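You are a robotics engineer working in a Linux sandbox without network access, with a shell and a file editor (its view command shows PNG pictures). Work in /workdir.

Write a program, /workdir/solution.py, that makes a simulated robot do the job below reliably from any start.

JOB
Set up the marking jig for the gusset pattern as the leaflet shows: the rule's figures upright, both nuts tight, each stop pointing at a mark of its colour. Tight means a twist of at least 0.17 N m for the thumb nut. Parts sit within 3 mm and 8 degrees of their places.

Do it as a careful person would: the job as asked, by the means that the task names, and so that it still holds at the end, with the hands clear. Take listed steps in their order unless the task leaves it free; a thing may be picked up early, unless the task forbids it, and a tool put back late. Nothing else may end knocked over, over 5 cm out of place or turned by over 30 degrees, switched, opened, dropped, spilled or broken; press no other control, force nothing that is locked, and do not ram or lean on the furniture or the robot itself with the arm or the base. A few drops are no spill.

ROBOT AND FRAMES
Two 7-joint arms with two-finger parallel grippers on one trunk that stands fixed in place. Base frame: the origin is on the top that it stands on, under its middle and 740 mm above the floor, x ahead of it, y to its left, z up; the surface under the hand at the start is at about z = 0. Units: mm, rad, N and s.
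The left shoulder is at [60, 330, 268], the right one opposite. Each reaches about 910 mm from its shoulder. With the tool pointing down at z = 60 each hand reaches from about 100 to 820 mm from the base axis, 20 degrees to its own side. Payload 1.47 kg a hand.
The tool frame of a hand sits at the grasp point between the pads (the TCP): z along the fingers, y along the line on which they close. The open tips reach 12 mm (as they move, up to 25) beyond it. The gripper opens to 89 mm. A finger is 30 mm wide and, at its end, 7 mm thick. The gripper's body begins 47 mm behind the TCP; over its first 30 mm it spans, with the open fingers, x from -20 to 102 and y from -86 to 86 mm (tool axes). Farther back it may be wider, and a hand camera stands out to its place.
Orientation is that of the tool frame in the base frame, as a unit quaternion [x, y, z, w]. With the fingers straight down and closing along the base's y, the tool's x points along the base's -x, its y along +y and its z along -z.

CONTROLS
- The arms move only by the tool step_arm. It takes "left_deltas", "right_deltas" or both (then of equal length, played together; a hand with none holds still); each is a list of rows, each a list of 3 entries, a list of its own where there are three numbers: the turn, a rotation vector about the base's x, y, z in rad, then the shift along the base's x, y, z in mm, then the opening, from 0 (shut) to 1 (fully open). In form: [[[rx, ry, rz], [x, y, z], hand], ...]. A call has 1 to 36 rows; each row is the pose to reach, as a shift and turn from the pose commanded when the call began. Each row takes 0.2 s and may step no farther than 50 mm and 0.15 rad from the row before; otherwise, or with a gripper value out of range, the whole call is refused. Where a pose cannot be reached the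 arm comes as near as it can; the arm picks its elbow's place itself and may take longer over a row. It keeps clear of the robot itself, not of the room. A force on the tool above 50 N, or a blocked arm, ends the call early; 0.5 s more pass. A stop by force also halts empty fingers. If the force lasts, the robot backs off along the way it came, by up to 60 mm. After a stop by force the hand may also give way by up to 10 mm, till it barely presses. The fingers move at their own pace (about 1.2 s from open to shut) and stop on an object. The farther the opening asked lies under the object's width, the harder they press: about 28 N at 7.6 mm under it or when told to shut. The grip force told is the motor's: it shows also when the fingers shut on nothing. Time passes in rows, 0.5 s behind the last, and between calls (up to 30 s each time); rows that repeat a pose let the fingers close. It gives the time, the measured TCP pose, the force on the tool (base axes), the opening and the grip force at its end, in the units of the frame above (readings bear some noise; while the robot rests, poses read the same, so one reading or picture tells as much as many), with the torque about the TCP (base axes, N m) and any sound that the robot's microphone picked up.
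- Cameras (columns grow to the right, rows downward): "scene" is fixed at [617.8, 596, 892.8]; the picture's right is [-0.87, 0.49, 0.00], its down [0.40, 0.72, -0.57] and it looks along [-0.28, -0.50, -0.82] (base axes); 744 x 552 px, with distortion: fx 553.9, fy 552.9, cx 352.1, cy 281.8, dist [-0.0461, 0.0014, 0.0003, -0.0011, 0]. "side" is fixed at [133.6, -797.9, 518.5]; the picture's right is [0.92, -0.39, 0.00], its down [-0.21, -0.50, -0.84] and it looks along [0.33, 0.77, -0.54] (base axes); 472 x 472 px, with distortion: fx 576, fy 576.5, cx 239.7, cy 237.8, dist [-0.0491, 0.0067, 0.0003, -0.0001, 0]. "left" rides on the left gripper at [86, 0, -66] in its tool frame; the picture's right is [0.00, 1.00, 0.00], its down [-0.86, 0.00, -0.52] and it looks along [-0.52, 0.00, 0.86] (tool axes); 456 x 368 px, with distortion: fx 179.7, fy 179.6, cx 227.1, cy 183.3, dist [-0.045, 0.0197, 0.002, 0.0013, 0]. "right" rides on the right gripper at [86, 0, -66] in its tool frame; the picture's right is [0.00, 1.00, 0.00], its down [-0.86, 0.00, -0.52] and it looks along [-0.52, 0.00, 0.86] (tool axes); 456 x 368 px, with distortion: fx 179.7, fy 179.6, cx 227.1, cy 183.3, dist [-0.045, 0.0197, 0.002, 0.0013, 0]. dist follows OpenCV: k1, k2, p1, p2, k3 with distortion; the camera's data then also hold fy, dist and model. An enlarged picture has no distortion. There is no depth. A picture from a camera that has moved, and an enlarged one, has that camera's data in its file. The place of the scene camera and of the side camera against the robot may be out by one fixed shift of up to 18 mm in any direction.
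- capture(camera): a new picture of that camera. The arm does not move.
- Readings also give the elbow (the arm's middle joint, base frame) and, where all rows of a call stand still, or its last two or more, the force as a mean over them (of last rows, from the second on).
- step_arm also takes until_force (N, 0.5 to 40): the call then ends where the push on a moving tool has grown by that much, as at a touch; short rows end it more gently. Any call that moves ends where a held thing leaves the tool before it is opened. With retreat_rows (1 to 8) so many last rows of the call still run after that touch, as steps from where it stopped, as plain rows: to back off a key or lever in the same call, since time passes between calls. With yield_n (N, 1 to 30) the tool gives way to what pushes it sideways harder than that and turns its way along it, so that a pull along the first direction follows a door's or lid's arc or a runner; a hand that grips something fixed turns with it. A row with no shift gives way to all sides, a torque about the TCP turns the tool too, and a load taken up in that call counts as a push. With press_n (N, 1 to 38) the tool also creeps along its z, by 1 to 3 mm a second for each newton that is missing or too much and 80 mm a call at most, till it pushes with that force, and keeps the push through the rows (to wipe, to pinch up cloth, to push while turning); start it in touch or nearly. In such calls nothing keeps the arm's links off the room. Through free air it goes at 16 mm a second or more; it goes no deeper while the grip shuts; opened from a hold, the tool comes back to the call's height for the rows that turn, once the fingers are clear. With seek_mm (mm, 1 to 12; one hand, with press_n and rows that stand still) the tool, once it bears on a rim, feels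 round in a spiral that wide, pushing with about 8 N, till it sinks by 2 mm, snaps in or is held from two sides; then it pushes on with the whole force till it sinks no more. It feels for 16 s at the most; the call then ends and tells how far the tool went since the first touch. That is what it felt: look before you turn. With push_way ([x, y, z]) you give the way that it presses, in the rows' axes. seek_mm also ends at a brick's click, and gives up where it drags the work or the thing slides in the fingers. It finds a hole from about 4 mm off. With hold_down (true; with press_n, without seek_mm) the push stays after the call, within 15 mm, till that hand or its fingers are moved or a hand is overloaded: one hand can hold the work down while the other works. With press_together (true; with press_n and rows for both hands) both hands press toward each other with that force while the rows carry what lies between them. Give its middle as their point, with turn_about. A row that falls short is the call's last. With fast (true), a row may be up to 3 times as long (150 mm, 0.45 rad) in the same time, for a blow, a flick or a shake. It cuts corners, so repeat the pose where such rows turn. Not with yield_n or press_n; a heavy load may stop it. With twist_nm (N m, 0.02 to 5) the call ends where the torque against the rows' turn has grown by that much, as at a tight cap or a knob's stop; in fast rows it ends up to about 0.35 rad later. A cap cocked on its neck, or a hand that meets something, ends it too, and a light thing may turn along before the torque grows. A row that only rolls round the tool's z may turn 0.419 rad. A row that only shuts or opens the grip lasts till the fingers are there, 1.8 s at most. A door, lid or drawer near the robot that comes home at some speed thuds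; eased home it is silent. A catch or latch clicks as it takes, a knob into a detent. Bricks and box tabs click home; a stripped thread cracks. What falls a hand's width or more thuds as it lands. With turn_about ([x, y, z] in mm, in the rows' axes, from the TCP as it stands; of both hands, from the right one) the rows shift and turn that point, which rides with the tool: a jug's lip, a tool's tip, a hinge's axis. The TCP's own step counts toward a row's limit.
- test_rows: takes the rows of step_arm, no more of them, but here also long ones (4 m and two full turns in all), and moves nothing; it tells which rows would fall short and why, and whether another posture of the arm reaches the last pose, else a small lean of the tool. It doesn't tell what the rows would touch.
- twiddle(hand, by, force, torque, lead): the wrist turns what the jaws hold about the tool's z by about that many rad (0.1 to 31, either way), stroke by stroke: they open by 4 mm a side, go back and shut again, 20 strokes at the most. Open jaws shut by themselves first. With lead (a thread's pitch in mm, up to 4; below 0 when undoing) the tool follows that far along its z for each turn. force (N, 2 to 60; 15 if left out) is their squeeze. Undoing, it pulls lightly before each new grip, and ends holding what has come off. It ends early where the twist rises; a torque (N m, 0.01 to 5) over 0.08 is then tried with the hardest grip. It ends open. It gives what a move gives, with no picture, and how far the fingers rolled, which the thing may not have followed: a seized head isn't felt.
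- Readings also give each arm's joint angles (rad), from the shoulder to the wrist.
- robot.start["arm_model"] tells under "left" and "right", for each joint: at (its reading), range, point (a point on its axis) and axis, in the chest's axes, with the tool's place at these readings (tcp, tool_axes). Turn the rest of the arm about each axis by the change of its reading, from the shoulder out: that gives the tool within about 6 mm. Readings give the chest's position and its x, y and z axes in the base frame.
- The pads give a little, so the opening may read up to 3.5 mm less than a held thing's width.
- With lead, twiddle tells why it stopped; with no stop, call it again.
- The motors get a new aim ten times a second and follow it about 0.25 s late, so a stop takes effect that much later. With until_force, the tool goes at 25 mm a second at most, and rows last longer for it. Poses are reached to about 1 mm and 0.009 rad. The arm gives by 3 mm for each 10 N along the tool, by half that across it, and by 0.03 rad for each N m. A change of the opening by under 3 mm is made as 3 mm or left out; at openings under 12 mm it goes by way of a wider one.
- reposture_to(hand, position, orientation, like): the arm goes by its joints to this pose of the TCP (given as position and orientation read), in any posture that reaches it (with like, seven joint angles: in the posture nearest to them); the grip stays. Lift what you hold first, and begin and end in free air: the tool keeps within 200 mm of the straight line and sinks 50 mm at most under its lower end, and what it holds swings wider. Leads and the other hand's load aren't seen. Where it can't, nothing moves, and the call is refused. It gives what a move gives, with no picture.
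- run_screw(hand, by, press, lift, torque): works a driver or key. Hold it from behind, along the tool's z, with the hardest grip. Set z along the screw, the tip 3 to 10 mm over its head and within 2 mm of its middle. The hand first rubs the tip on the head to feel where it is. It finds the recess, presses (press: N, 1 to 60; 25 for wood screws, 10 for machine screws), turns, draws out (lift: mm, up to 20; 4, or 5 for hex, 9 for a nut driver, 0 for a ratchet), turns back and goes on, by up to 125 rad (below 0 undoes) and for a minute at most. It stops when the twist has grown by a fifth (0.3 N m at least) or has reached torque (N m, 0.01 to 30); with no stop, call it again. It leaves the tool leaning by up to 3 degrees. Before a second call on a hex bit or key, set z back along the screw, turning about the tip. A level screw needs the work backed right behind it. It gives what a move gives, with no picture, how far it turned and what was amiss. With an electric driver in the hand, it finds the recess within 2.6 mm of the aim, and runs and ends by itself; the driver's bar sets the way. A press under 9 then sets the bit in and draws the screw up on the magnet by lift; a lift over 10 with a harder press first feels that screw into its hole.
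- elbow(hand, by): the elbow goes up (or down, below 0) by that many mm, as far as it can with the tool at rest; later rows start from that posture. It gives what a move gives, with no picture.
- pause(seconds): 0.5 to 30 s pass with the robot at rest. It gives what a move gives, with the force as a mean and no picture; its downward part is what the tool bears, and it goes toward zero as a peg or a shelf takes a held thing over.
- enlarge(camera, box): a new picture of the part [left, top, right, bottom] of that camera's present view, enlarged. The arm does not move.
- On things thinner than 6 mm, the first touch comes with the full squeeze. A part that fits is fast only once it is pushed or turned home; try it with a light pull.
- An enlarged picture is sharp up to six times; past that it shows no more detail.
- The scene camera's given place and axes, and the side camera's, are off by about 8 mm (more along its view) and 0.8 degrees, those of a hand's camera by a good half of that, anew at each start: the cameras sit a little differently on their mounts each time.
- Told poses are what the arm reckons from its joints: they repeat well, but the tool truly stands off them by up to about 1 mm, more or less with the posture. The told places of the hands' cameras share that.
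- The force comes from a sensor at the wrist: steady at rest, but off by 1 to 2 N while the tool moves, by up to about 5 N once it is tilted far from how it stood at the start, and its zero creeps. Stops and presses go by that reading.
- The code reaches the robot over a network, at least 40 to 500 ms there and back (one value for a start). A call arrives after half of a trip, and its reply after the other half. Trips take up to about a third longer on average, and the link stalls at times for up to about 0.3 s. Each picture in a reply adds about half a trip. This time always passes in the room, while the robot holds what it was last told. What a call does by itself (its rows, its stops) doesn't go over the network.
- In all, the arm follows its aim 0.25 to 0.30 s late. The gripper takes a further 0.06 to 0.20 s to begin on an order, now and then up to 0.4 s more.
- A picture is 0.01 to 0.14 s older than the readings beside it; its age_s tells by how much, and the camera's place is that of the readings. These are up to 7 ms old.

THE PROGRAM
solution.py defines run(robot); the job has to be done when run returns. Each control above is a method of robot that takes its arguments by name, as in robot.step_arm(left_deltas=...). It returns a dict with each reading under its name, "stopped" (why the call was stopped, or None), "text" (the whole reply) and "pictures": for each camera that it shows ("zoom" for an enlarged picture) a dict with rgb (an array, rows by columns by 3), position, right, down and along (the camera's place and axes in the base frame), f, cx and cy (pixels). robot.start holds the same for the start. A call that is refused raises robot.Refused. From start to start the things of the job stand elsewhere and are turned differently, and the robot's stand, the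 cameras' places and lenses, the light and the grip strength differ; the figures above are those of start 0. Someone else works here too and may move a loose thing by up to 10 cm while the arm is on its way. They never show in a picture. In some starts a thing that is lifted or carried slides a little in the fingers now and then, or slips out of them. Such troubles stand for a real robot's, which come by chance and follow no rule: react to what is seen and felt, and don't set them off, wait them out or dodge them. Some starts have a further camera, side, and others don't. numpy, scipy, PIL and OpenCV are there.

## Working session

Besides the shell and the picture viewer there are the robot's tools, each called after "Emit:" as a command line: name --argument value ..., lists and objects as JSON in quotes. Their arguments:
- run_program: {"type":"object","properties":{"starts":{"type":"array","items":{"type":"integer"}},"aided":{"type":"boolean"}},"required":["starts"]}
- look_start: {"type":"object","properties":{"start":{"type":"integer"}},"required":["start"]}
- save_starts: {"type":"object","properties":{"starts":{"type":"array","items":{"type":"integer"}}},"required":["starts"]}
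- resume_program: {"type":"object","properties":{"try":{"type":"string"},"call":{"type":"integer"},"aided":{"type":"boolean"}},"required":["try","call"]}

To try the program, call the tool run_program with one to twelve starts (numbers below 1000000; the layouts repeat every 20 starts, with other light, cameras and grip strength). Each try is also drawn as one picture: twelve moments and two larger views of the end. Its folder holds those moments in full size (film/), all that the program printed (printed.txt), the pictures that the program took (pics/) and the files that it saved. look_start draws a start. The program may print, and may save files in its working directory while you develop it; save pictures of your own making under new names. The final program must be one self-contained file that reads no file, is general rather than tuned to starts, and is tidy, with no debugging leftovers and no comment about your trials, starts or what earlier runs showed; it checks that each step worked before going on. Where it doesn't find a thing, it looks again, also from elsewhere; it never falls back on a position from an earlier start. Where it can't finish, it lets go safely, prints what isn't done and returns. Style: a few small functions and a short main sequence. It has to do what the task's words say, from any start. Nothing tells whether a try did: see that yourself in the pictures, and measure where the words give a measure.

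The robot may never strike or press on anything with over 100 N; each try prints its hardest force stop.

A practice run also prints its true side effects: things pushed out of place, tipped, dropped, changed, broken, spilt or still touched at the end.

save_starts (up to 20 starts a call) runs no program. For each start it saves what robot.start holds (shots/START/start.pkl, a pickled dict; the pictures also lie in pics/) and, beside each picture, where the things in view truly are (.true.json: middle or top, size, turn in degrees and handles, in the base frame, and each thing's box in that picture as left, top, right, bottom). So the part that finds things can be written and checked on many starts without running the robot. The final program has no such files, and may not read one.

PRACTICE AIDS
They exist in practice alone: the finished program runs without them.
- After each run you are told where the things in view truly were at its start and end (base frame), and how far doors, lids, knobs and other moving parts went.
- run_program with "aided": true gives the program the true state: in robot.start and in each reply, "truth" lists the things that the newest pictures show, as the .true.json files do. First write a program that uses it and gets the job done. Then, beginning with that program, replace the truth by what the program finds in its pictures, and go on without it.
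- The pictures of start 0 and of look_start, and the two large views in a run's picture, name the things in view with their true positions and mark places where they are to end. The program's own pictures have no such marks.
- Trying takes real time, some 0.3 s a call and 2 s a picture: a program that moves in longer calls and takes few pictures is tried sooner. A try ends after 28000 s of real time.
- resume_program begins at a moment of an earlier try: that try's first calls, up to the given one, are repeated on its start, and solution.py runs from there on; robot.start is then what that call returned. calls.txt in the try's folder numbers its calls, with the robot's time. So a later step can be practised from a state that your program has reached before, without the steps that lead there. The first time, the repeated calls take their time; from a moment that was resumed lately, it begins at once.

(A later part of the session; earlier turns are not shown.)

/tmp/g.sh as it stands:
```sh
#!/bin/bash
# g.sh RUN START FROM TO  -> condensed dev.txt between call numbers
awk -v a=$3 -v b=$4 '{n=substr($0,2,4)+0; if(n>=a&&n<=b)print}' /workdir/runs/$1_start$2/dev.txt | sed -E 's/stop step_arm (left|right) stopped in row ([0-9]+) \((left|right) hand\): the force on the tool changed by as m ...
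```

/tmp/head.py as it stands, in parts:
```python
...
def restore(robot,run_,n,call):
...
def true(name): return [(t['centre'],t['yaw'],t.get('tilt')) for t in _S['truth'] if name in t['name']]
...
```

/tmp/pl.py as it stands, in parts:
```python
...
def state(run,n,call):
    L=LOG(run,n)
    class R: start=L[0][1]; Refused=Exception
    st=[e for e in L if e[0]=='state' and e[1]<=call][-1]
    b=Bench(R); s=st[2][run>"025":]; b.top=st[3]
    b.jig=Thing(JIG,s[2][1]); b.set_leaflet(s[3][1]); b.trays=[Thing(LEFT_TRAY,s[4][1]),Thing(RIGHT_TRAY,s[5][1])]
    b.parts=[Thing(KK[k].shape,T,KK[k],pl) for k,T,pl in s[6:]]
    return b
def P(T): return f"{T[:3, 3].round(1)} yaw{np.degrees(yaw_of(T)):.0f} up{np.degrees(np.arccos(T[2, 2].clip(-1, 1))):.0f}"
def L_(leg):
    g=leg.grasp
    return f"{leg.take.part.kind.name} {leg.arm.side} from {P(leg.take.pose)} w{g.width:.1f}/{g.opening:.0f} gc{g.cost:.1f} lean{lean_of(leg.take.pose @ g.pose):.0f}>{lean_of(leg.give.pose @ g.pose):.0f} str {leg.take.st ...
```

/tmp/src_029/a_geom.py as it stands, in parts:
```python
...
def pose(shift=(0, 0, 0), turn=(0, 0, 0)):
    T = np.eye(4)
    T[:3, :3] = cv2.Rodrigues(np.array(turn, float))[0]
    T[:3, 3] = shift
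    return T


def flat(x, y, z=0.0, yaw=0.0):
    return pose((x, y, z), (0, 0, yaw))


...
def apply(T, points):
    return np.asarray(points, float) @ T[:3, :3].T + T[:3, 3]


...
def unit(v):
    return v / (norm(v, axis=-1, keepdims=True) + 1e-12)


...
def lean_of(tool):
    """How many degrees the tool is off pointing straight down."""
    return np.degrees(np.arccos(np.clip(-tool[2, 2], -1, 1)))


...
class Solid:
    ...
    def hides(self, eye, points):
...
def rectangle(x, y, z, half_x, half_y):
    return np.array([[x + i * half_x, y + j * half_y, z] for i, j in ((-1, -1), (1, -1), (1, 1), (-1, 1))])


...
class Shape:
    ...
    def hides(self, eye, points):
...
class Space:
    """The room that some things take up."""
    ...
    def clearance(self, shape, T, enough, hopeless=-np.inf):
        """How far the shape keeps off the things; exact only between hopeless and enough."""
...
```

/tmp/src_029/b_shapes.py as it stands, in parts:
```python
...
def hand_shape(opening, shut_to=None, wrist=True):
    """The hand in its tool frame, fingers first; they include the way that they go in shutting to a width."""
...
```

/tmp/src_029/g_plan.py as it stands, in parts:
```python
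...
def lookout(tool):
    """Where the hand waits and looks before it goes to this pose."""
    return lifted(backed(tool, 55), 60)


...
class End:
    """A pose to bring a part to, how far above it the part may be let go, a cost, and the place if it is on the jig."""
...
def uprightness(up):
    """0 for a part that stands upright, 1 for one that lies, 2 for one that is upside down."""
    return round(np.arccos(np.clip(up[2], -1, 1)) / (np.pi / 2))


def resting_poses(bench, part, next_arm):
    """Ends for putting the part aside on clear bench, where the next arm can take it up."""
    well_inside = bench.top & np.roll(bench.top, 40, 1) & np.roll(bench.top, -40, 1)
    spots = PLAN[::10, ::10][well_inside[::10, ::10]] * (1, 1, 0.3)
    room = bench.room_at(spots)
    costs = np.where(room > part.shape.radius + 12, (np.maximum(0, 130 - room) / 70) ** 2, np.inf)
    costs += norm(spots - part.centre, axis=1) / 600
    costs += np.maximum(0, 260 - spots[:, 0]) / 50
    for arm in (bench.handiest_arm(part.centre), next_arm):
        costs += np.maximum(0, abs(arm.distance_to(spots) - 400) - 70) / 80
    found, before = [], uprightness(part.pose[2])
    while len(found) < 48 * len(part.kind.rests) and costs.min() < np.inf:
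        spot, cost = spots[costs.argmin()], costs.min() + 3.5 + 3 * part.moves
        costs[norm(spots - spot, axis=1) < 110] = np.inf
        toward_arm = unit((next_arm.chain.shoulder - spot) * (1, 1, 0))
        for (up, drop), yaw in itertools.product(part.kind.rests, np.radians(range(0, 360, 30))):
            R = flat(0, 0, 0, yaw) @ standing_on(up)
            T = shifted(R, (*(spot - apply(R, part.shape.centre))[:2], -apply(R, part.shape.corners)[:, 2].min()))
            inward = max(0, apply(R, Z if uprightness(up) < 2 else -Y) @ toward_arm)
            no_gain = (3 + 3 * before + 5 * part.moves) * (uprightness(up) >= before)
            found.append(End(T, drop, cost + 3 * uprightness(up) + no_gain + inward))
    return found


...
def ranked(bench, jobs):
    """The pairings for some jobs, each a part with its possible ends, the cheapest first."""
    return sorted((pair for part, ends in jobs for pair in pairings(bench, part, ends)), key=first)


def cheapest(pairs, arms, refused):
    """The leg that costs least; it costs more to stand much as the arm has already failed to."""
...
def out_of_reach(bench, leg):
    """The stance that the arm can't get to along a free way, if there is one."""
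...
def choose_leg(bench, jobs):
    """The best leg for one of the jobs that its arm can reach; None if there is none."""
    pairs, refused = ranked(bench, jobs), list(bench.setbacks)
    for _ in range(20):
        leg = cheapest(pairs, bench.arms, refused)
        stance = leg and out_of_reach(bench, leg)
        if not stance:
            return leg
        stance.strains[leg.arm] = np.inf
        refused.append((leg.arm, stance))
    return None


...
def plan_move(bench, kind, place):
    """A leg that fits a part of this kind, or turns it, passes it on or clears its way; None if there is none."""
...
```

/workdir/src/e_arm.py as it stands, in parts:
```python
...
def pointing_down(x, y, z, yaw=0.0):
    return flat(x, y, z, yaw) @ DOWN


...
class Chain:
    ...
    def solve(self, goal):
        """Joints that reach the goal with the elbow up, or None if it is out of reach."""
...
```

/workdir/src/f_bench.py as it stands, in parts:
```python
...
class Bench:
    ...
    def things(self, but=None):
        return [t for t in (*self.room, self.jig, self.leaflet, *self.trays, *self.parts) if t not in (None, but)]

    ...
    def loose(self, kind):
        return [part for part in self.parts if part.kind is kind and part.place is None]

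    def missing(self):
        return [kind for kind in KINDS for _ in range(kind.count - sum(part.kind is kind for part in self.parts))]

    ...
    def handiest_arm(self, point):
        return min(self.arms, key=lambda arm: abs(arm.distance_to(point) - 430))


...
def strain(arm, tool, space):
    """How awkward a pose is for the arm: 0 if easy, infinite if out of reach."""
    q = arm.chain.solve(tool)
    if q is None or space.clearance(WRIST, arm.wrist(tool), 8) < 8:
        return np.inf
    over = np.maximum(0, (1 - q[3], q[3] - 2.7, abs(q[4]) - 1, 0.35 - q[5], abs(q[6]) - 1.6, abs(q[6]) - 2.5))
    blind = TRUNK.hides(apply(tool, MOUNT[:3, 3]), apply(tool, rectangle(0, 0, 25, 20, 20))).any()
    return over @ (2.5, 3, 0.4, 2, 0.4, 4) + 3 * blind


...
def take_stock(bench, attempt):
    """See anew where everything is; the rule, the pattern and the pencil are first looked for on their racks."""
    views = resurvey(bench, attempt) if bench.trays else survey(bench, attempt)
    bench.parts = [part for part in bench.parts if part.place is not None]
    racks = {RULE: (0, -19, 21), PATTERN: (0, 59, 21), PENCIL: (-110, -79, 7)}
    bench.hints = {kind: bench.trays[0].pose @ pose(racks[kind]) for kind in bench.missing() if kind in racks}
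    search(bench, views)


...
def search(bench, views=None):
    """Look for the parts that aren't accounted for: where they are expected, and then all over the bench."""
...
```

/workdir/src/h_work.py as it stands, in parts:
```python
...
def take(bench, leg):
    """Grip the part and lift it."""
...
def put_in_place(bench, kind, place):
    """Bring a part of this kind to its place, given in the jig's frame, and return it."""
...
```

```bash
cd /workdir; export OMP_NUM_THREADS=1 OPENBLAS_NUM_THREADS=1
python - <<'E'
import sys; sys.path.insert(0,'/tmp'); from sub import sub
sub('f_bench.py','''    bench.hints = {kind: bench.trays[0].pose @ pose(racks[kind]) for kind in bench.missing() if kind in racks}
''','''    for kind in set(bench.missing()) & set(racks):
        bench.hints.setdefault(kind, bench.trays[0].pose @ pose(racks[kind]))
''')
E
/tmp/g.sh 029 93 1365 1440 220 | cut -c1-220 | head -60
cat /tmp/pl.py - > /tmp/t1.py <<'E'
b=state('029',93,1370)
p=b.loose(PENCIL)[0]; print(P(p.pose))
goal=b.jig.pose@flat(172,-45,6); print(P(goal))
na=b.handiest_arm(goal[:3,3])
seats=[End(goal@t,0,place=flat(172,-45,6)@t) for t in PENCIL.turns]
pairs=ranked(b,[(p,seats+resting_poses(b,p,na))]); print(len(pairs))
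ref=[]
for k in range(20):
    leg=cheapest(pairs,b.arms,ref)
    if not leg: break
    T=leg.take.pose@leg.grasp.pose
    print(L_(leg), 'tool z',T[:3,2].round(2),'x',T[:3,0].round(2), leg.arm.chain.solve(T).round(1))
    leg.take.strains[leg.arm]=np.inf; ref.append((leg.arm,leg.take))
E
python /tmp/t1.py; grep -h "LEG pencil" runs/02[3679]_start{13,33,53}/dev.txt runs/01*_start13/dev.txt 2>/dev/null | cut -c1-200
```

```text
[1365 2614] see weight m0.88 d[0.2 -0.3 0.1] a0.5 [273.2 62.1 22. ] yaw74.9 up0.5 | err [0.1 -0.9 0.1] tyaw 54.0 tt 0
[1365 2614] PLACED weight off 0.4
[1371 2629] elbow right q[-0.3 -0.5 -0.5 2.3 -0.2 1.3 0.2] [-34. -323.9 550.1]
[1372 2629] test right 34 row 27, 28, 29, 30, 31, 32, 33, 34 (row 27: the arm would meet the other arm; short by 15.0 mm and 0.052 rad; no clear posture rea
[1373 2629] test right 34 row 28, 29, 30, 31, 32, 33, 34 (row 28: the arm would meet the other arm; short by 24.0 mm and 0.07 rad; no clear posture reaches 
[1374 2629] test right 34 row 27, 28, 29, 30, 31, 32, 33, 34 (row 27: the arm would meet the other arm; short by 7.0 mm and 0.017 rad; no clear posture reac
[1375 2629] test right 34 row 27, 28, 29, 30, 31, 32, 33, 34 (row 27: the arm would meet the other arm; short by 15.0 mm and 0.052 rad; no clear posture rea
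[1376 2629] test right 34 row 19, 20, 21, 22, 23, 24, 25, 26, 27, 28, 29, 30, 31, 32, 33, 34 (row 19: the arm would meet the robot's body; short by 38.0 mm 
[1377 2629] test right 34 row 20, 21, 22, 23, 24, 25, 26, 27, 28, 29, 30, 31, 32, 33, 34 (row 20: the arm would meet the robot's body; short by 48.0 mm and 
[1378 2629] test right 29 row 24, 25, 26, 27, 28, 29 (row 24: the arm would meet the other arm; short by 48.0 mm and 0.052 rad; no clear posture reaches the
[1379 2629] test right 29 row 23, 24, 25, 26, 27, 28, 29 (row 23: the arm would meet the other arm; short by 4.0 mm and 0.0 rad; no clear posture reaches th
[1380 2629] test right 29 row 24, 25, 26, 27, 28, 29 (row 24: the arm would meet the other arm; short by 41.0 mm and 0.035 rad; no clear posture reaches the
[1381 2629] test right 29 row 24, 25, 26, 27, 28, 29 (row 24: the arm would meet the other arm; short by 48.0 mm and 0.052 rad; no clear posture reaches the
[1387 2641] elbow left q[-0.3 -0.5 -0.5 2.3 -0.2 1.3 0.2] [-33.9 323.1 550.1]
[1393 2641] test left 28 row 28 (row 28: the arm would meet the robot's body; short by 13.0 mm and 0.0 rad; no clear posture reaches the last pose from her
[1394 2641] test left 27 row 27 (row 27: the arm would meet the robot's body; short by 13.0 mm and 0.0 rad; no clear posture reaches the last pose from her
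[1395 2641] test left 27 row 27 (row 27: the arm would meet the robot's body; short by 13.0 mm and 0.0 rad; no clear posture reaches the last pose from her
[1396 2641] test left 30 row 30 (row 30: the arm would meet the robot's body; short by 13.0 mm and 0.0 rad; no clear posture reaches the last pose from her
[1397 2641] test left 19 row 19 (row 19: the arm would meet the robot's body; short by 14.0 mm and 0.0 rad; no clear posture reaches the last pose from her
[1398 2641] test left 19 row 19 (row 19: the arm would meet the robot's body; short by 14.0 mm and 0.0 rad; no clear posture reaches the last pose from her
[1410 2661] elbow right q[-0.3 -0.5 -0.5 2.3 -0.2 1.3 0.2] [-34. -323.9 551.1]
[1411 2661] test right 21 row 18, 19, 20, 21 (row 18: the arm would meet the other arm; short by 36.0 mm and 0.0 rad; no clear posture reaches the last pose
[1412 2661] test right 33 row 19, 20, 21, 22, 23, 24, 25, 26, 27, 28, 29, 30, 31, 32, 33 (row 19: the arm would meet the robot's body; short by 11.0 mm and 
[1413 2661] test right 33 row 20, 21, 22, 23, 24, 25, 26, 27, 28, 29, 30, 31, 32, 33 (row 20: joint 7 at its end (1 is at the shoulder); short by 34.0 mm an
[1419 2671] elbow left q[-0.3 -0.5 -0.5 2.3 -0.2 1.3 0.2] [-36.2 323.9 550.1]
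[1426 2681] elbow right q[-0.3 -0.5 -0.5 2.3 -0.2 1.3 0.2] [-34.9 -325. 550.2]
[1427 2681] test right 29 row 24, 25, 26, 27, 28, 29 (row 24: the arm would meet the other arm; short by 29.0 mm and 0.035 rad; no clear posture reaches the
[1428 2681] test right 29 row 24, 25, 26, 27, 28, 29 (row 24: the arm would meet the other arm; short by 29.0 mm and 0.035 rad; no clear posture reaches the
[1429 2681] test right 29 row 24, 25, 26, 27, 28, 29 (row 24: the arm would meet the other arm; short by 29.0 mm and 0.035 rad; no clear posture reaches the
[1430 2681] test right 29 row 24, 25, 26, 27, 28, 29 (row 24: the arm would meet the other arm; short by 27.0 mm and 0.035 rad; no clear posture reaches the
[1436 2691] elbow left q[-0.3 -0.5 -0.5 2.3 -0.2 1.3 0.2] [-36. 325.1 550. ]
[1439 2691] NO LEG pencil 16.1s
[1439 2691] TROUBLE in plan_push no grasp reaches the pencil
[114.9 435.2   5.3] yaw-8 up0
[254.9  -1.5   5.9] yaw-90 up0
28224
pencil right from [114.9 435.2   5.3] yaw-38 up0 w7.4/18 gc-0.0 lean30>30 str 0.3 0.2 tight 0.4 0.0 SEAT [254.9  -1.5   5.9] yaw180 up0 tool z [-0.39  0.31 -0.87] x [-0.68  0.54  0.5 ] [ 1.3  1.1  0.1  0.9  0.5  1.  -1.3]
pencil right from [114.9 435.2   5.3] yaw142 up0 w7.4/18 gc-0.0 lean30>30 str 0.4 0.0 tight 0.4 0.0 SEAT [254.9  -1.5   5.9] yaw180 up0 tool z [-0.39  0.31 -0.87] x [ 0.68 -0.54 -0.5 ] [1.3 1.1 0.1 0.9 0.5 1.  1.8]
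pencil left from [114.9 435.2   5.3] yaw-113 up0 w7.4/18 gc-0.0 lean30>30 str 0.8 0.0 tight 0.3 0.0 SEAT [254.9  -1.5   5.9] yaw180 up0 tool z [-0.2  -0.46 -0.87] x [ 0.34  0.8  -0.5 ] [-1.1 -0.5 -0.   3.   0.   1.2  0. ]
pencil left from [114.9 435.2   5.3] yaw-173 up0 w7.4/18 gc-0.0 lean30>30 str 1.1 0.0 tight 0.3 0.0 SEAT [254.9  -1.5   5.9] yaw180 up0 tool z [-0.5  -0.06 -0.87] x [ 0.86  0.1  -0.5 ] [-0.6 -0.7  0.   3.1 -0.3  1.2 -0.4]
pencil left from [114.9 435.2   5.3] yaw-53 up0 w7.4/18 gc-0.0 lean40>40 str 0.8 0.0 tight 0.3 0.0 SEAT [254.9  -1.5   5.9] yaw180 up0 tool z [ 0.38 -0.52 -0.77] x [-0.46  0.61 -0.64] [-1.7 -0.4 -0.   3.   0.3  1.3  0.3]
pencil left from [114.9 435.2   5.3] yaw7 up0 w7.4/18 gc-0.0 lean30>30 str 2.7 0.2 tight 0.3 0.0 SEAT [254.9  -1.5   5.9] yaw180 up0 tool z [-0.5  -0.06 -0.87] x [-0.86 -0.1   0.5 ] [-0.6 -0.7  0.   3.1 -0.3  1.2  2.8]
pencil left from [114.9 435.2   5.3] yaw112 up0 w7.4/18 gc-0.0 lean30>30 str 2.8 0.2 tight 0.4 0.0 SEAT [254.9  -1.5   5.9] yaw180 up0 tool z [ 0.19 -0.46 -0.87] x [ 0.32 -0.8   0.5 ] [-1.5 -0.6 -0.   3.   0.2  1.2 -2.8]
pencil right from [114.9 435.2   5.3] yaw-38 up0 w7.4/18 gc-0.0 lean40>40 str 0.0 0.3 tight 0.4 0.0 SEAT [254.9  -1.5   5.9] yaw-45 up0 tool z [-0.5   0.4  -0.77] x [-0.6   0.47  0.64] [ 1.3  1.1  0.1  1.   0.8  0.9 -1.6]
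pencil right from [114.9 435.2   5.3] yaw142 up0 w7.4/18 gc-0.0 lean40>40 str 0.0 0.0 tight 0.4 0.0 SEAT [254.9  -1.5   5.9] yaw180 up0 tool z [-0.5   0.4  -0.77] x [ 0.6  -0.47 -0.64] [1.3 1.1 0.1 1.  0.8 0.9 1.6]
pencil left from [114.9 435.2   5.3] yaw52 up0 w7.4/18 gc-0.0 lean30>30 str 3.7 0.2 tight 0.4 0.0 SEAT [254.9  -1.5   5.9] yaw180 up0 tool z [-0.31 -0.39 -0.87] x [-0.54 -0.68  0.5 ] [-1.  -0.5  0.   3.  -0.1  1.2  3.1]
pencil left from [114.9 435.2   5.3] yaw-113 up0 w7.4/18 gc-0.0 lean40>40 str 0.4 0.0 tight 0.3 0.0 SEAT [254.9  -1.5   5.9] yaw180 up0 tool z [-0.25 -0.59 -0.77] x [ 0.3   0.7  -0.64] [-1.1 -0.3  0.   2.8  0.   1.3  0. ]
pencil left from [114.9 435.2   5.3] yaw-173 up0 w7.4/18 gc-0.0 lean40>40 str 0.7 0.0 tight 0.3 0.0 SEAT [254.9  -1.5   5.9] yaw180 up0 tool z [-0.64 -0.08 -0.77] x [ 0.76  0.09 -0.64] [-0.5 -0.4  0.   2.9 -0.3  1.3 -0.2]
pencil left from [114.9 435.2   5.3] yaw-38 up0 w7.4/18 gc-0.0 lean40>40 str 1.0 0.0 tight 0.4 0.0 SEAT [254.9  -1.5   5.9] yaw180 up0 tool z [ 0.5  -0.4  -0.77] x [-0.6   0.47 -0.64] [-1.9 -0.5 -0.   3.   0.4  1.3  0.4]
pencil left from [114.9 435.2   5.3] yaw142 up0 w7.4/18 gc-0.0 lean40>40 str 2.6 0.3 tight 0.4 0.0 SEAT [254.9  -1.5   5.9] yaw45 up0 tool z [ 0.5  -0.4  -0.77] x [ 0.6  -0.47  0.64] [-1.9 -0.5 -0.   3.   0.4  1.3 -2.8]
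pencil left from [114.9 435.2   5.3] yaw-8 up0 w7.4/18 gc-0.0 lean40>40 str 2.7 0.3 tight 0.4 0.0 SEAT [254.9  -1.5   5.9] yaw45 up0 tool z [-0.64  0.09 -0.77] x [-0.76  0.11  0.64] [-0.4 -0.5  0.   3.  -0.3  1.3  2.8]
pencil left from [114.9 435.2   5.3] yaw142 up0 w7.4/18 gc-0.0 lean50>50 str 1.1 0.0 tight 0.4 0.0 SEAT [254.9  -1.5   5.9] yaw180 up0 tool z [-0.6   0.47 -0.64] x [ 0.5  -0.4  -0.77] [ 0.1 -0.4 -0.   3.1 -0.5  1.3 -0.3]
pencil left from [114.9 435.2   5.3] yaw67 up0 w7.4/18 gc-0.0 lean30>30 str 3.8 0.2 tight 0.3 0.0 SEAT [254.9  -1.5   5.9] yaw180 up0 tool z [-0.2  -0.46 -0.87] x [-0.34 -0.8   0.5 ] [-1.1 -0.5 -0.   3.   0.   1.2 -3.1]
pencil left from [114.9 435.2   5.3] yaw-98 up0 w7.4/18 gc-0.0 lean30>30 str 0.8 0.0 tight 0.4 0.0 SEAT [254.9  -1.5   5.9] yaw180 up0 tool z [-0.07 -0.49 -0.87] x [ 0.12  0.86 -0.5 ] [-1.3 -0.5 -0.   3.   0.1  1.2  0.1]
pencil right from [114.9 435.2   5.3] yaw-38 up0 w7.4/18 gc-0.0 lean50>50 str 0.1 0.6 tight 0.4 0.0 SEAT [254.9  -1.5   5.9] yaw-45 up0 tool z [-0.6   0.47 -0.64] x [-0.5   0.4   0.77] [ 1.3  1.   0.1  1.1  1.   0.9 -1.8]
pencil left from [114.9 435.2   5.3] yaw-38 up0 w7.4/18 gc-0.0 lean50>50 str 2.9 0.6 tight 0.4 0.0 SEAT [254.9  -1.5   5.9] yaw45 up0 tool z [-0.6   0.47 -0.64] x [-0.5   0.4   0.77] [ 0.1 -0.4 -0.   3.1 -0.5  1.3  2.8]
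[1035   2198] LEG pencil left from [114.8 435.9   5.3] yaw-110.9 up0.0 w7.4/18 gc-0.0 lean30>30 str 0.8 0.1 tight 0.3 0.0 SEAT [254.4  -2.1   5.8] yaw-165.0 up0.0 2.0s
[ 823   1780] LEG pencil left from [116.  435.9   6. ] yaw-120.6 up0.0 w7.4/18 gc-0.0 lean30>30 str 0.8 0.1 tight 0.3 0.0 SEAT [256.4  -1.8   5.5] yaw-165.0 up0.0 2.4s
```

```bash
cd /workdir; export OMP_NUM_THREADS=1 OPENBLAS_NUM_THREADS=1
/tmp/g.sh 029 93 628 725 200 | cut -c1-200 | head -50
cat /tmp/pl.py - > /tmp/t1.py <<'E'
for call in (651,676,702,725,1237):
    b=state('029',93,call)
    p=b.loose(STOPS[2])[0]; print(call,P(p.pose), 'z axis',p.pose[:3,2].round(2),'y',p.pose[:3,1].round(2))
    goal=b.jig.pose@flat(127,52,20); na=b.handiest_arm(goal[:3,3]); p.moves=2
    ends=resting_poses(b,p,na); print('  ',na.side,sorted({tuple(apply(e.pose,p.shape.centre)[:2].round()) for e in ends}))
    ups=[e for e in ends if uprightness(e.pose[2])==0]
    for name,es in (('up',ups),('seat',[End(goal,0,place=flat(127,52,20))])):
        pairs=ranked(b,[(p,es)]); leg=cheapest(pairs,b.arms,[])
        print('  ',name,len(pairs), leg and L_(leg), leg and round(leg.take.cost+leg.give.cost+leg.grasp.cost,1))
E
python /tmp/t1.py
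```

```text
[628 1370] see blue stop m0.96 d[0.2 -0.3 -0.1] a0.7 [352.2 169.9 20. ] yaw-90.2 up0.7 | err [-0.3 -0.1 -0.1] tyaw -91.0 tt 0
[628 1370] PLACED blue stop off 0.7
[630 1370] LEG blue stop left from [338.9 -75.2 14.7] yaw-43.8 up90.0 w28.5/40 gc2.1 lean0>0 str 0.0 0.0 tight 1.1 0.0 REST [420.1 24.5 7.8] yaw0.0 up90.0 28.6s
[633 1403] see blue stop m0.82 d[0. -0.3 0.5] a0.4 [339. -75.5 15.1] yaw-135.2 up90.1 | err [0. -0.7 0.1] tyaw -3.0 tt 90
[635 1408] see blue stop m0.86 d[-0. 0. -0.1] a0.2 [338.9 -75.5 15. ] yaw-130.4 up90.2 | err [-0. -0.7 0. ] tyaw -3.0 tt 90
[637 1414] grip 20.5 -> 28.8 27.2N F[-0.2 -0.2 0.1] at [339.1 -80. 34.1] q[-1.3 -0.6 2.2 2.1 0.7 0.8 0.3]
[641 1419] see blue stop m0.87 d[-0.1 -0.4 -0.2] a0.2 [419.4 23.4 45.3] yaw126.1 up90.0 | err [-0.7 -0.1 -0.7] tyaw 32.0 tt 90
[643 1422] see blue stop m0.84 d[0.1 -0.1 0. ] a0.7 [420.1 24.8 17.2] yaw173.9 up90.7 | err [-0. -0.7 -0.8] tyaw 31.0 tt 90
[644 1425] touch r9 [420.7, 20.1, 26.8] [-0.4, -0.2, 0.8] 
[645 1426] feel short 4.8 at [420.8 20.2 26.8] F[-0.3 -0.1 0.5]
[646 1428] grip 39.5 -> 39.7 0.1N F[-0.3 -0.1 0.3] at [420.8 20.2 26.8] q[-1.5 -0.6 2.2 2.2 0.8 0.7 0.2]
[649 1431] see blue stop m0.92 d[0.8 -0.3 -0.2] a0.8 [420.9 24.2 7.6] yaw-117.1 up90.4 | err [-0.2 -0.3 -0.3] tyaw 10.0 tt 90
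[651 1431] LEG blue stop left from [420.9 24.2 7.6] yaw-117.1 up90.4 w31.8/43 gc1.0 lean1>0 str 0.0 0.0 tight 0.3 0.0 REST [478.4 502. 7.8] yaw30.0 up90.0 4.6s
[654 1441] see blue stop m0.96 d[-0.1 0.4 0.2] a0.1 [420.8 24.7 7.9] yaw-116.3 up90.4 | err [-0.3 0.1 -0.1] tyaw 10.0 tt 90
[656 1446] see blue stop m0.94 d[-0.2 -0.1 0.2] a0.1 [420.5 24.6 8.1] yaw-112.2 up90.3 | err [-0.6 0.1 0.1] tyaw 10.0 tt 90
[658 1452] grip 23.8 -> 31.9 27.6N F[0.1 -0.2 0.3] at [424.5 24.9 28.5] q[-1.7 -0.5 2.4 2.2 0.6 0.7 -1.3]
[662 1459] see blue stop m0.93 d[-0.6 -0. -0.5] a0.3 [477.2 501.7 43.9] yaw65.6 up90.0 | err [-0.2 0.7 -0.1] tyaw 94.0 tt 90
[664 1462] see blue stop m0.84 d[-0.1 0. -0. ] a0.2 [479.1 501.5 18.5] yaw75.5 up89.9 | err [-0.2 0.5 -0.5] tyaw 99.0 tt 90
[666 1463] see blue stop m0.86 d[0. -0.1 0. ] a0.1 [477.6 502.5 17.5] yaw71.7 up89.8 | err [-0.7 0.5 -0.5] tyaw 100.0 tt 90
[668 1464] see blue stop m0.85 d[0. -0. 0.] a0.1 [478.7 501.6 17.6] yaw-59.9 up90.0 | err [-0.6 0.6 -0.3] tyaw 103.0 tt 90
[669 1468] touch r9 [482.1, 504.9, 28.8] [0.0, -0.2, 0.5] 
[670 1469] feel short 5.2 at [482.1 504.9 28.8] F[-0.2 -0.2 0.3]
[671 1470] grip 42.8 -> 42.8 0.0N F[0. -0.4 0.2] at [482.1 504.9 28.8] q[-1.4 0.6 1. 2.2 -0.7 0.7 -0.9]
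[674 1474] see blue stop m0.95 d[0.4 0.2 -0.1] a0.3 [478.8 502.2 7.7] yaw-29.2 up89.9 | err [0.4 0.3 -0.3] tyaw 41.0 tt 90
[676 1474] LEG blue stop left from [478.8 502.2 7.7] yaw-29.2 up89.9 w19.5/30 gc0.7 lean0>0 str 0.0 0.0 tight 0.4 0.0 REST [460.1 604.5 7.8] yaw0.0 up90.0 1.9s
[679 1482] see blue stop m0.95 d[0.2 -0.5 0.1] a0.2 [479. 501.7 7.8] yaw-59.5 up90.0 | err [0.6 -0.2 -0.2] tyaw 41.0 tt 90
[681 1486] see blue stop m0.94 d[0.1 0. 0.3] a0.1 [479.1 501.8 8.1] yaw-56.3 up90.0 | err [0.7 -0.2 0.1] tyaw 41.0 tt 90
[683 1492] grip 11.5 -> 20.1 28.3N F[0. -0.4 0.1] at [502.1 515.2 28.2] q[-1.2 0.5 0.8 2.2 -0.6 0.7 0.5]
[687 1498] see blue stop m0.63 d[-1.4 -0.3 -0.4] a0.1 [458.6 604.3 44. ] yaw-172.5 up90.3 | err [-0.5 -0.2 -1. ] tyaw -108.0 tt 90
[687 1498] see blue stop m0.64 d[-3.5 -0.3 -0.7] a11.6 [456.5 604.3 43.7] yaw-179.4 up101.8 | err [-2.7 -0.2 -2.1] tyaw -108.0 tt 90
[689 1500] see blue stop m0.64 d[-0.4 -0.1 -0.4] a0.5 [459.3 604.4 17.2] yaw-6.5 up89.4 | err [-0.8 -0.2 -0.7] tyaw -28.0 tt 90
[689 1500] see blue stop m0.63 d[-1.1 -0. -1. ] a0.4 [458.6 604.4 16.7] yaw-19.9 up89.4 | err [-1.5 -0.1 -1.3] tyaw -28.0 tt 90
[691 1502] see blue stop m0.63 d[0.2 -0.1 0.2] a0.3 [461. 605. 18.7] yaw55.0 up89.7 | err [-1.1 -0.5 -0.3] tyaw 120.0 tt 90
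[691 1502] see blue stop m0.61 d[-0.5 -0.1 -0.4] a0.4 [460.2 604.9 18.1] yaw77.6 up89.8 | err [-1.9 -0.6 -0.9] tyaw 120.0 tt 90
[693 1504] see blue stop m0.62 d[-0.7 -0. -0.4] a0.9 [459.2 604.9 17.6] yaw-176.6 up91.0 | err [-1.9 -0.6 -1.4] tyaw -150.0 tt 91
[693 1504] see blue stop m0.62 d[-0.9 -0.1 -0.7] a0.4 [458.9 604.9 17.4] yaw173.3 up90.4 | err [-2.2 -0.6 -1.6] tyaw -150.0 tt 91
[695 1508] touch r11 [489.1, 604.8, 28.3] [-0.2, -0.2, 0.6] 
[696 1510] feel short 4.3 at [489.3 604.7 28.3] F[-0.2 -0.3 0.1]
[697 1511] grip 30.5 -> 30.7 0.1N F[-0.2 -0.3 0. ] at [489.3 604.7 28.3] q[-1.3 0.6 0.8 2.1 -0.7 0.7 -0.1]
[700 1515] see blue stop m0.94 d[2. -0.3 -0.5] a0.5 [462.1 604.2 7.3] yaw-9.0 up89.6 | err [-0. -0.3 -0.7] tyaw 11.0 tt 90
[702 1515] LEG blue stop left from [462.1 604.2 7.3] yaw-9.0 up89.6 w31.8/43 gc1.0 lean0>0 str 0.0 0.0 tight 0.3 0.0 REST [460.1 464.5 7.8] yaw0.0 up90.0 2.1s
[705 1522] see blue stop m0.95 d[0.6 0.1 -0.1] a0.2 [462.7 604.3 7.2] yaw-18.9 up89.6 | err [0.6 -0.2 -0.8] tyaw 11.0 tt 90
[707 1527] see blue stop m0.94 d[-0. 0.2 0.7] a0.1 [462.7 604.6 7.9] yaw-25.8 up89.6 | err [0.6 0.1 -0. ] tyaw 11.0 tt 90
[709 1533] grip 23.8 -> 31.9 26.8N F[-0.2 -0.3 0.5] at [466.4 604.7 28.4] q[-1.2 0.5 0.6 2.2 -0.5 0.6 1.3]
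[713 1538] see blue stop m0.89 d[-0. -0.9 -0.7] a0.4 [459.9 464.6 44.6] yaw-79.6 up89.9 | err [0.9 0.1 0.6] tyaw 176.0 tt 90
[715 1541] see blue stop m0.88 d[0. -0.4 -0.3] a0.3 [460.5 463.8 17.1] yaw-95.1 up90.0 | err [0.4 -0.7 0.1] tyaw 134.0 tt 90
[717 1542] see blue stop m0.89 d[-0.1 -0.7 -0.8] a0.4 [460.2 464.1 17.3] yaw-149.5 up90.2 | err [0.1 -1.4 -0.7] tyaw 119.0 tt 91
[718 1545] touch r9 [463.7, 465.5, 29.1] [0.0, -0.1, 0.6] 
[719 1546] feel short 4.1 at [463.7 465.5 29.1] F[-0.1 -0.2 0.4]
[720 1548] grip 42.8 -> 42.8 0.2N F[-0.2 -0.2 0.1] at [463.7 465.5 29.1] q[-1.1 0.3 0.7 2.4 -0.4 0.5 1.6]
651 [420.9  24.2   7.6] yaw-117 up90 z axis [ 1.    0.   -0.01] y [-0.    1.   -0.01]
   left [(np.float64(424.0), np.float64(80.0)), (np.float64(424.0), np.float64(200.0)), (np.float64(464.0), np.float64(620.0)), (np.float64(484.0), np.float64(500.0))]
   up 768 None None
   seat 16 None None
676 [478.8 502.2   7.7] yaw-29 up90 z axis [0.87 0.5  0.  ] y [-0.5   0.87 -0.  ]
   left [(np.float64(424.0), np.float64(40.0)), (np.float64(424.0), np.float64(160.0)), (np.float64(444.0), np.float64(440.0)), (np.float64(464.0), np.float64(600.0))]
   up 768 None None
   seat 16 None None
702 [462.1 604.2   7.3] yaw-9 up90 z axis [1.   0.   0.01] y [-0.  1. -0.]
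   left [(np.float64(424.0), np.float64(40.0)), (np.float64(424.0), np.float64(640.0)), (np.float64(464.0), np.float64(460.0)), (np.float64(564.0), np.float64(520.0))]
   up 768 None None
   seat 16 None None
725 [460.  465.1   7.7] yaw-34 up90 z axis [ 1.   -0.01  0.01] y [ 0.01  1.   -0.  ]
   left [(np.float64(424.0), np.float64(40.0)), (np.float64(424.0), np.float64(160.0)), (np.float64(464.0), np.float64(560.0)), (np.float64(524.0), np.float64(440.0))]
   up 768 None None
   seat 16 None None
1237 [438.7 440.4   7.4] yaw-72 up91 z axis [ 0.5   0.87 -0.02] y [-0.87  0.5  -0.02]
   left [(np.float64(424.0), np.float64(40.0)), (np.float64(424.0), np.float64(160.0)), (np.float64(424.0), np.float64(640.0)), (np.float64(484.0), np.float64(540.0))]
   up 768 blue stop left from [438.7 440.4   7.4] yaw-72 up91 w19.5/30 gc1.6 lean41>50 str 0.0 0.5 tight 1.7 0.0 REST [487.9 542.3  12. ] yaw-60 up0 13.9
   seat 16 None None
```

```bash
cd /workdir; export OMP_NUM_THREADS=1 OPENBLAS_NUM_THREADS=1
python - <<'E'
import sys; sys.path.insert(0,'/tmp'); from sub import sub
sub('g_plan.py','''def resting_poses(bench, part, next_arm):
''','''def leaning_strain(bench, space, spot, heading):
    """How awkward it is at best to lean over a spot from this heading, as a hand must to set a part upright."""
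    costs = [9]
    for arm, roll in itertools.product(bench.arms, (0, np.pi)):
        tool = pointing_down(*spot, heading) @ pose(turn=(0, 0.8, 0)) @ flat(0, 0, -45, roll)
        if min(costs) > 0 and space.clearance(hand_shape(30), tool, 5) >= 5:
            costs.append(max(strain(arm, T, space) for T in (tool, lookout(tool))))
    return min(costs)


def resting_poses(bench, part, next_arm):
''')
sub('g_plan.py','''    found, before = [], uprightness(part.pose[2])
''','''    found, before, space = [], uprightness(part.pose[2]), Space(bench.things(part))
    headings = np.radians(range(0, 360, 30))
''')
sub('g_plan.py','''        toward_arm = unit((next_arm.chain.shoulder - spot) * (1, 1, 0))
        for (up, drop), yaw in itertools.product(part.kind.rests, np.radians(range(0, 360, 30))):
''','''        strains = [leaning_strain(bench, space, spot, heading) for heading in headings]
        for (up, drop), yaw in itertools.product(part.kind.rests, headings):
''')
sub('g_plan.py','''            inward = max(0, apply(R, Z if uprightness(up) < 2 else -Y) @ toward_arm)
            no_gain = (3 + 3 * before + 5 * part.moves) * (uprightness(up) >= before)
            found.append(End(T, drop, cost + 3 * uprightness(up) + no_gain + inward))
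''','''            x, y, _ = apply(R, Z if uprightness(up) < 2 else -Y)
            next_strain = strains[round(np.arctan2(y, x) / headings[1])] * (uprightness(up) > 0)
            no_gain = (3 + 3 * before + 5 * part.moves) * (uprightness(up) >= before)
            found.append(End(T, drop, cost + 3 * uprightness(up) + no_gain + next_strain))
''')
sub('g_plan.py','for _ in range(20):\n        leg = cheapest','for _ in range(50):\n        leg = cheapest')
sub('f_bench.py','''    over = np.maximum(0, (1 - q[3], q[3] - 2.7, abs(q[4]) - 1, 0.35 - q[5], abs(q[6]) - 1.6, abs(q[6]) - 2.5))
    blind = TRUNK.hides(apply(tool, MOUNT[:3, 3]), apply(tool, rectangle(0, 0, 25, 20, 20))).any()
    return over @ (2.5, 3, 0.4, 2, 0.4, 4) + 3 * blind
''','''    over = (1 - q[3], q[3] - 2.7, q[3] - 2.95, abs(q[4]) - 1, 0.35 - q[5], abs(q[6]) - 1.6, abs(q[6]) - 2.5)
    blind = TRUNK.hides(apply(tool, MOUNT[:3, 3]), apply(tool, rectangle(0, 0, 25, 20, 20))).any()
    return np.maximum(0, over) @ (2.5, 3, 15, 0.4, 2, 0.4, 4) + 3 * blind
''')
E
cat /tmp/pl.py - > /tmp/t1.py <<'E'
def sim(run,n,call,kind,place):
    b=state(run,n,call); print('==',run,n,call)
    for k in range(6):
        t=time.time(); leg=plan_move(b,kind,place)
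        if not leg: print('none'); break
        print('  ',L_(leg),round(time.time()-t,1))
        leg.take.part.pose=leg.give.pose; leg.take.part.moves+=1
        if leg.give.place is not None: break
sim('029',93,630,STOPS[2],flat(127,52,20))
sim('029',93,702,STOPS[2],flat(127,52,20))
sim('029',93,1370,PENCIL,flat(172,-45,6))
E
python /tmp/t1.py; cat runs/02[679]_start*/dev.txt | grep "  grip " | grep -v " 0\.[0-9]N" | python -c "
import sys,re,numpy as np
q=[float(re.search(r'q\[(.*)\]',l).group(1).split()[3]) for l in sys.stdin]
print(np.unique(q,return_counts=True))"
```

```text
== 029 93 630
   blue stop right from [338.9 -75.2  14.7] yaw-44 up90 w28.5/40 gc2.1 lean0>0 str 0.0 0.0 tight 1.1 0.0 REST [419.5  16.1   7.8] yaw90 up90 18.2
   blue stop left from [419.5  16.1   7.8] yaw90 up90 w19.5/30 gc1.9 lean50>40 str 0.4 0.4 tight 0.3 0.0 REST [487.9 502.3  12. ] yaw-60 up0 7.9
   blue stop left from [487.9 502.3  12. ] yaw-60 up0 w15.6/27 gc0.4 lean0>0 str 0.0 0.0 tight 0.3 0.0 SEAT [351.8  43.2  20.1] yaw-90 up0 0.9
== 029 93 702
   blue stop left from [462.1 604.2   7.3] yaw-9 up90 w19.5/30 gc1.0 lean0>0 str 0.0 0.0 tight 0.4 0.0 REST [458.1 458.9   7.8] yaw60 up90 1.5
   blue stop left from [458.1 458.9   7.8] yaw60 up90 w19.5/30 gc1.9 lean50>40 str 0.0 0.3 tight 0.3 0.0 REST [467.9 582.3  12. ] yaw-60 up0 4.3
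   blue stop left from [467.9 582.3  12. ] yaw-60 up0 w15.6/27 gc0.4 lean0>0 str 0.0 0.0 tight 0.3 0.0 SEAT [351.8  43.2  20.1] yaw-90 up0 1.0
== 029 93 1370
   pencil right from [114.9 435.2   5.3] yaw-38 up0 w7.4/18 gc-0.0 lean30>30 str 0.3 0.2 tight 0.4 0.0 SEAT [254.9  -1.5   5.9] yaw180 up0 1.4
(array([0.9, 1. , 1.1, 1.2, 1.3, 1.4, 1.5, 1.6, 1.7, 1.8, 1.9, 2. , 2.1,
       2.2, 2.3, 2.4, 2.5, 2.6, 2.7, 2.8, 2.9, 3. , 3.1]), array([ 7, 11, 20, 22, 22, 13, 17, 29, 13, 28, 17, 15, 37, 80, 49, 54, 63,
       66, 65, 50, 26, 13,  2]))
```

```bash
cd /workdir
cat > /tmp/x.py <<'E'
def experiment(robot):
    b=restore(robot,'029',93,136)
    p=b.loose(PENCIL)[0]; place=flat(172,-45,6); goal=b.jig.pose@place
    seats=[End(goal@t,0,place=place@t) for t in PENCIL.turns]
    pairs=ranked(b,[(p,seats)]); ref=[]
    for k in range(24):
        leg=cheapest(pairs,b.arms[:1],ref)
        if not leg: break
        T=leg.take.pose@leg.grasp.pose; n=_S['n']
        st=out_of_reach(b,leg)
        print('OK  ' if not st else 'take' if st is leg.take else 'give', _S['n']-n, round(lean_of(T)), T[:3,2].round(2), T[:3,0].round(1), leg.arm.chain.solve(T).round(2), round(leg.take.strain(leg.arm),1))
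        leg.take.strains[leg.arm]=np.inf
        if st: ref.append((leg.arm,st))
    put_in_place(b,PENCIL,place); print(true('pencil'))
E
cat /tmp/head.py /tmp/x.py > solution.py
```

```text
(no output)
```

Emit:
resume_program --try "029_start93" --call 136 --aided true

```text
start 93: the program ran to its end; ended at 384 s after 139 calls; force stops 0; side effects: none; picture: runs/031_start93/film.png
truly, at the start (base frame, mm): marking jig middle [300.0, 170.0, 18.0], turned -90.0 degrees; gusset pattern middle [220.0, 577.0, 22.0], turned 2.0 degrees; inch rule middle [223.0, 499.0, 23.0], turned 2.0 degrees; end fence middle [204.0, 438.0, 24.0], turned -88.0 degrees; short pencil middle [114.0, 436.0, 61.0], turned -88.0 degrees; try square middle [155.0, -127.0, 17.0], turned -87.0 degrees; brass weight middle [239.0, -107.0, 25.0], turned 3.0 degrees; brass weight middle [227.0, -191.0, 25.0], turned 160.0 degrees; red notch stop middle [336.0, -138.0, 22.0], turned 99.0 degrees; yellow notch stop middle [393.0, -53.0, 23.0], turned -63.0 degrees; red notch stop middle [421.0, -229.0, 27.0], turned -51.0 degrees; blue notch stop middle [342.0, -80.0, 15.0], turned -2.0 degrees; red notch stop middle [408.0, -132.0, 23.0], turned 174.0 degrees; yellow notch stop middle [303.0, -180.0, 25.0], turned -87.0 degrees; blue notch stop middle [379.0, -175.0, 25.0], turned -87.0 degrees; thumb nut middle [294.0, 441.0, 20.0], turned -88.0 degrees
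truly, at the end (base frame, mm): marking jig middle [300.0, 170.0, 18.0], turned -90.0 degrees; gusset pattern middle [220.0, 577.0, 22.0], turned 2.0 degrees; inch rule middle [223.0, 499.0, 23.0], turned 2.0 degrees; end fence middle [204.0, 438.0, 24.0], turned -88.0 degrees; short pencil middle [255.0, -2.0, 60.0], turned 167.0 degrees; try square middle [155.0, -127.0, 17.0], turned -87.0 degrees; brass weight middle [239.0, -107.0, 25.0], turned 3.0 degrees; brass weight middle [227.0, -191.0, 25.0], turned 160.0 degrees; red notch stop middle [336.0, -138.0, 22.0], turned 99.0 degrees; yellow notch stop middle [393.0, -53.0, 23.0], turned -63.0 degrees; red notch stop middle [421.0, -229.0, 27.0], turned -51.0 degrees; blue notch stop middle [342.0, -80.0, 15.0], turned -2.0 degrees; red notch stop middle [408.0, -132.0, 23.0], turned 174.0 degrees; yellow notch stop middle [303.0, -180.0, 25.0], turned -87.0 degrees; blue notch stop middle [379.0, -175.0, 25.0], turned -87.0 degrees; thumb nut middle [294.0, 441.0, 20.0], turned -88.0 degrees
give 3 30 [-0.25 -0.43 -0.87] [ 0.4  0.7 -0.5] [-1.06 -0.51  0.    2.96 -0.01  1.22 -0.02] 1.0
give 1 30 [-0.13 -0.48 -0.87] [ 0.2  0.8 -0.5] [-1.19 -0.52 -0.    2.96  0.06  1.22  0.07] 1.1
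give 1 30 [-0.36 -0.35 -0.87] [ 0.6  0.6 -0.5] [-0.94 -0.53  0.    2.97 -0.08  1.22 -0.11] 1.2
give 1 30 [-0.   -0.5  -0.87] [ 0.   0.9 -0.5] [-1.32 -0.54 -0.    2.98  0.13  1.22  0.17] 1.4
OK   2 30 [-0.44 -0.25 -0.87] [ 0.8  0.4 -0.5] [-0.81 -0.56  0.    2.99 -0.15  1.22 -0.2 ] 1.6
OK   2 40 [-0.33 -0.55 -0.77] [ 0.4  0.7 -0.6] [-1.06 -0.27 -0.    2.83 -0.01  1.28 -0.01] 0.5
give 1 40 [-0.01 -0.64 -0.77] [ 0.   0.8 -0.6] [-1.35 -0.3  -0.    2.85  0.14  1.28  0.12] 0.6
give 1 30 [-0.   -0.5  -0.87] [-0.  -0.9  0.5] [-1.32 -0.54 -0.    2.98  0.13  1.22 -2.98] 3.9
OK   2 30 [-0.44 -0.25 -0.87] [-0.8 -0.4  0.5] [-0.81 -0.56  0.    2.99 -0.15  1.22  2.94] 3.9
give 1 30 [-0.36 -0.35 -0.87] [-0.6 -0.6  0.5] [-0.94 -0.52  0.    2.97 -0.08  1.22  3.03] 3.9
give 1 30 [-0.13 -0.48 -0.87] [-0.2 -0.8  0.5] [-1.19 -0.52 -0.    2.96  0.06  1.22 -3.07] 3.9
give 1 30 [-0.25 -0.43 -0.87] [-0.4 -0.7  0.5] [-1.06 -0.51  0.    2.96 -0.01  1.22  3.12] 4.1
give 1 40 [-0.17 -0.62 -0.77] [ 0.2  0.7 -0.6] [-1.21 -0.28  0.    2.83  0.06  1.28  0.05] 0.5
OK   2 40 [-0.56 -0.32 -0.77] [ 0.7  0.4 -0.6] [-0.77 -0.31  0.    2.87 -0.17  1.27 -0.15] 0.6
OK   2 40 [-0.46 -0.45 -0.77] [ 0.5  0.5 -0.6] [-0.91 -0.28 -0.    2.84 -0.09  1.28 -0.08] 0.5
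give 1 40 [ 0.16 -0.62 -0.77] [-0.2  0.7 -0.6] [-1.5  -0.34 -0.    2.89  0.21  1.27  0.19] 0.7
take 4 40 [-0.62 -0.16 -0.77] [ 0.7  0.2 -0.6] [-0.62 -0.36  0.    2.91 -0.24  1.27 -0.21] 0.7
give 1 40 [ 0.32 -0.56 -0.77] [-0.4  0.7 -0.6] [-1.65 -0.4  -0.    2.94  0.29  1.27  0.25] 0.8
give 1 30 [ 0.13 -0.48 -0.87] [-0.2  0.8 -0.5] [-1.45 -0.59 -0.    3.01  0.2   1.22  0.26] 2.0
give 1 30 [ 0.13 -0.48 -0.87] [ 0.2 -0.8  0.5] [-1.45 -0.59 -0.    3.01  0.19  1.22 -2.88] 4.0
give 1 30 [ 0.25 -0.44 -0.87] [-0.4  0.8 -0.5] [-1.58 -0.67 -0.    3.06  0.26  1.23  0.36] 2.8
give 1 40 [ 0.32 -0.56 -0.77] [ 0.4 -0.7  0.6] [-1.65 -0.4  -0.    2.94  0.29  1.26 -2.89] 2.9
take 6 40 [-0.62 -0.16 -0.77] [-0.7 -0.2  0.6] [-0.62 -0.36  0.    2.91 -0.24  1.27  2.93] 3.0
give 1 40 [ 0.16 -0.62 -0.77] [ 0.2 -0.7  0.6] [-1.5  -0.34 -0.    2.89  0.21  1.27 -2.96] 3.0
[([255.0, -2.0, 60.0], 167.0, 0)]
```

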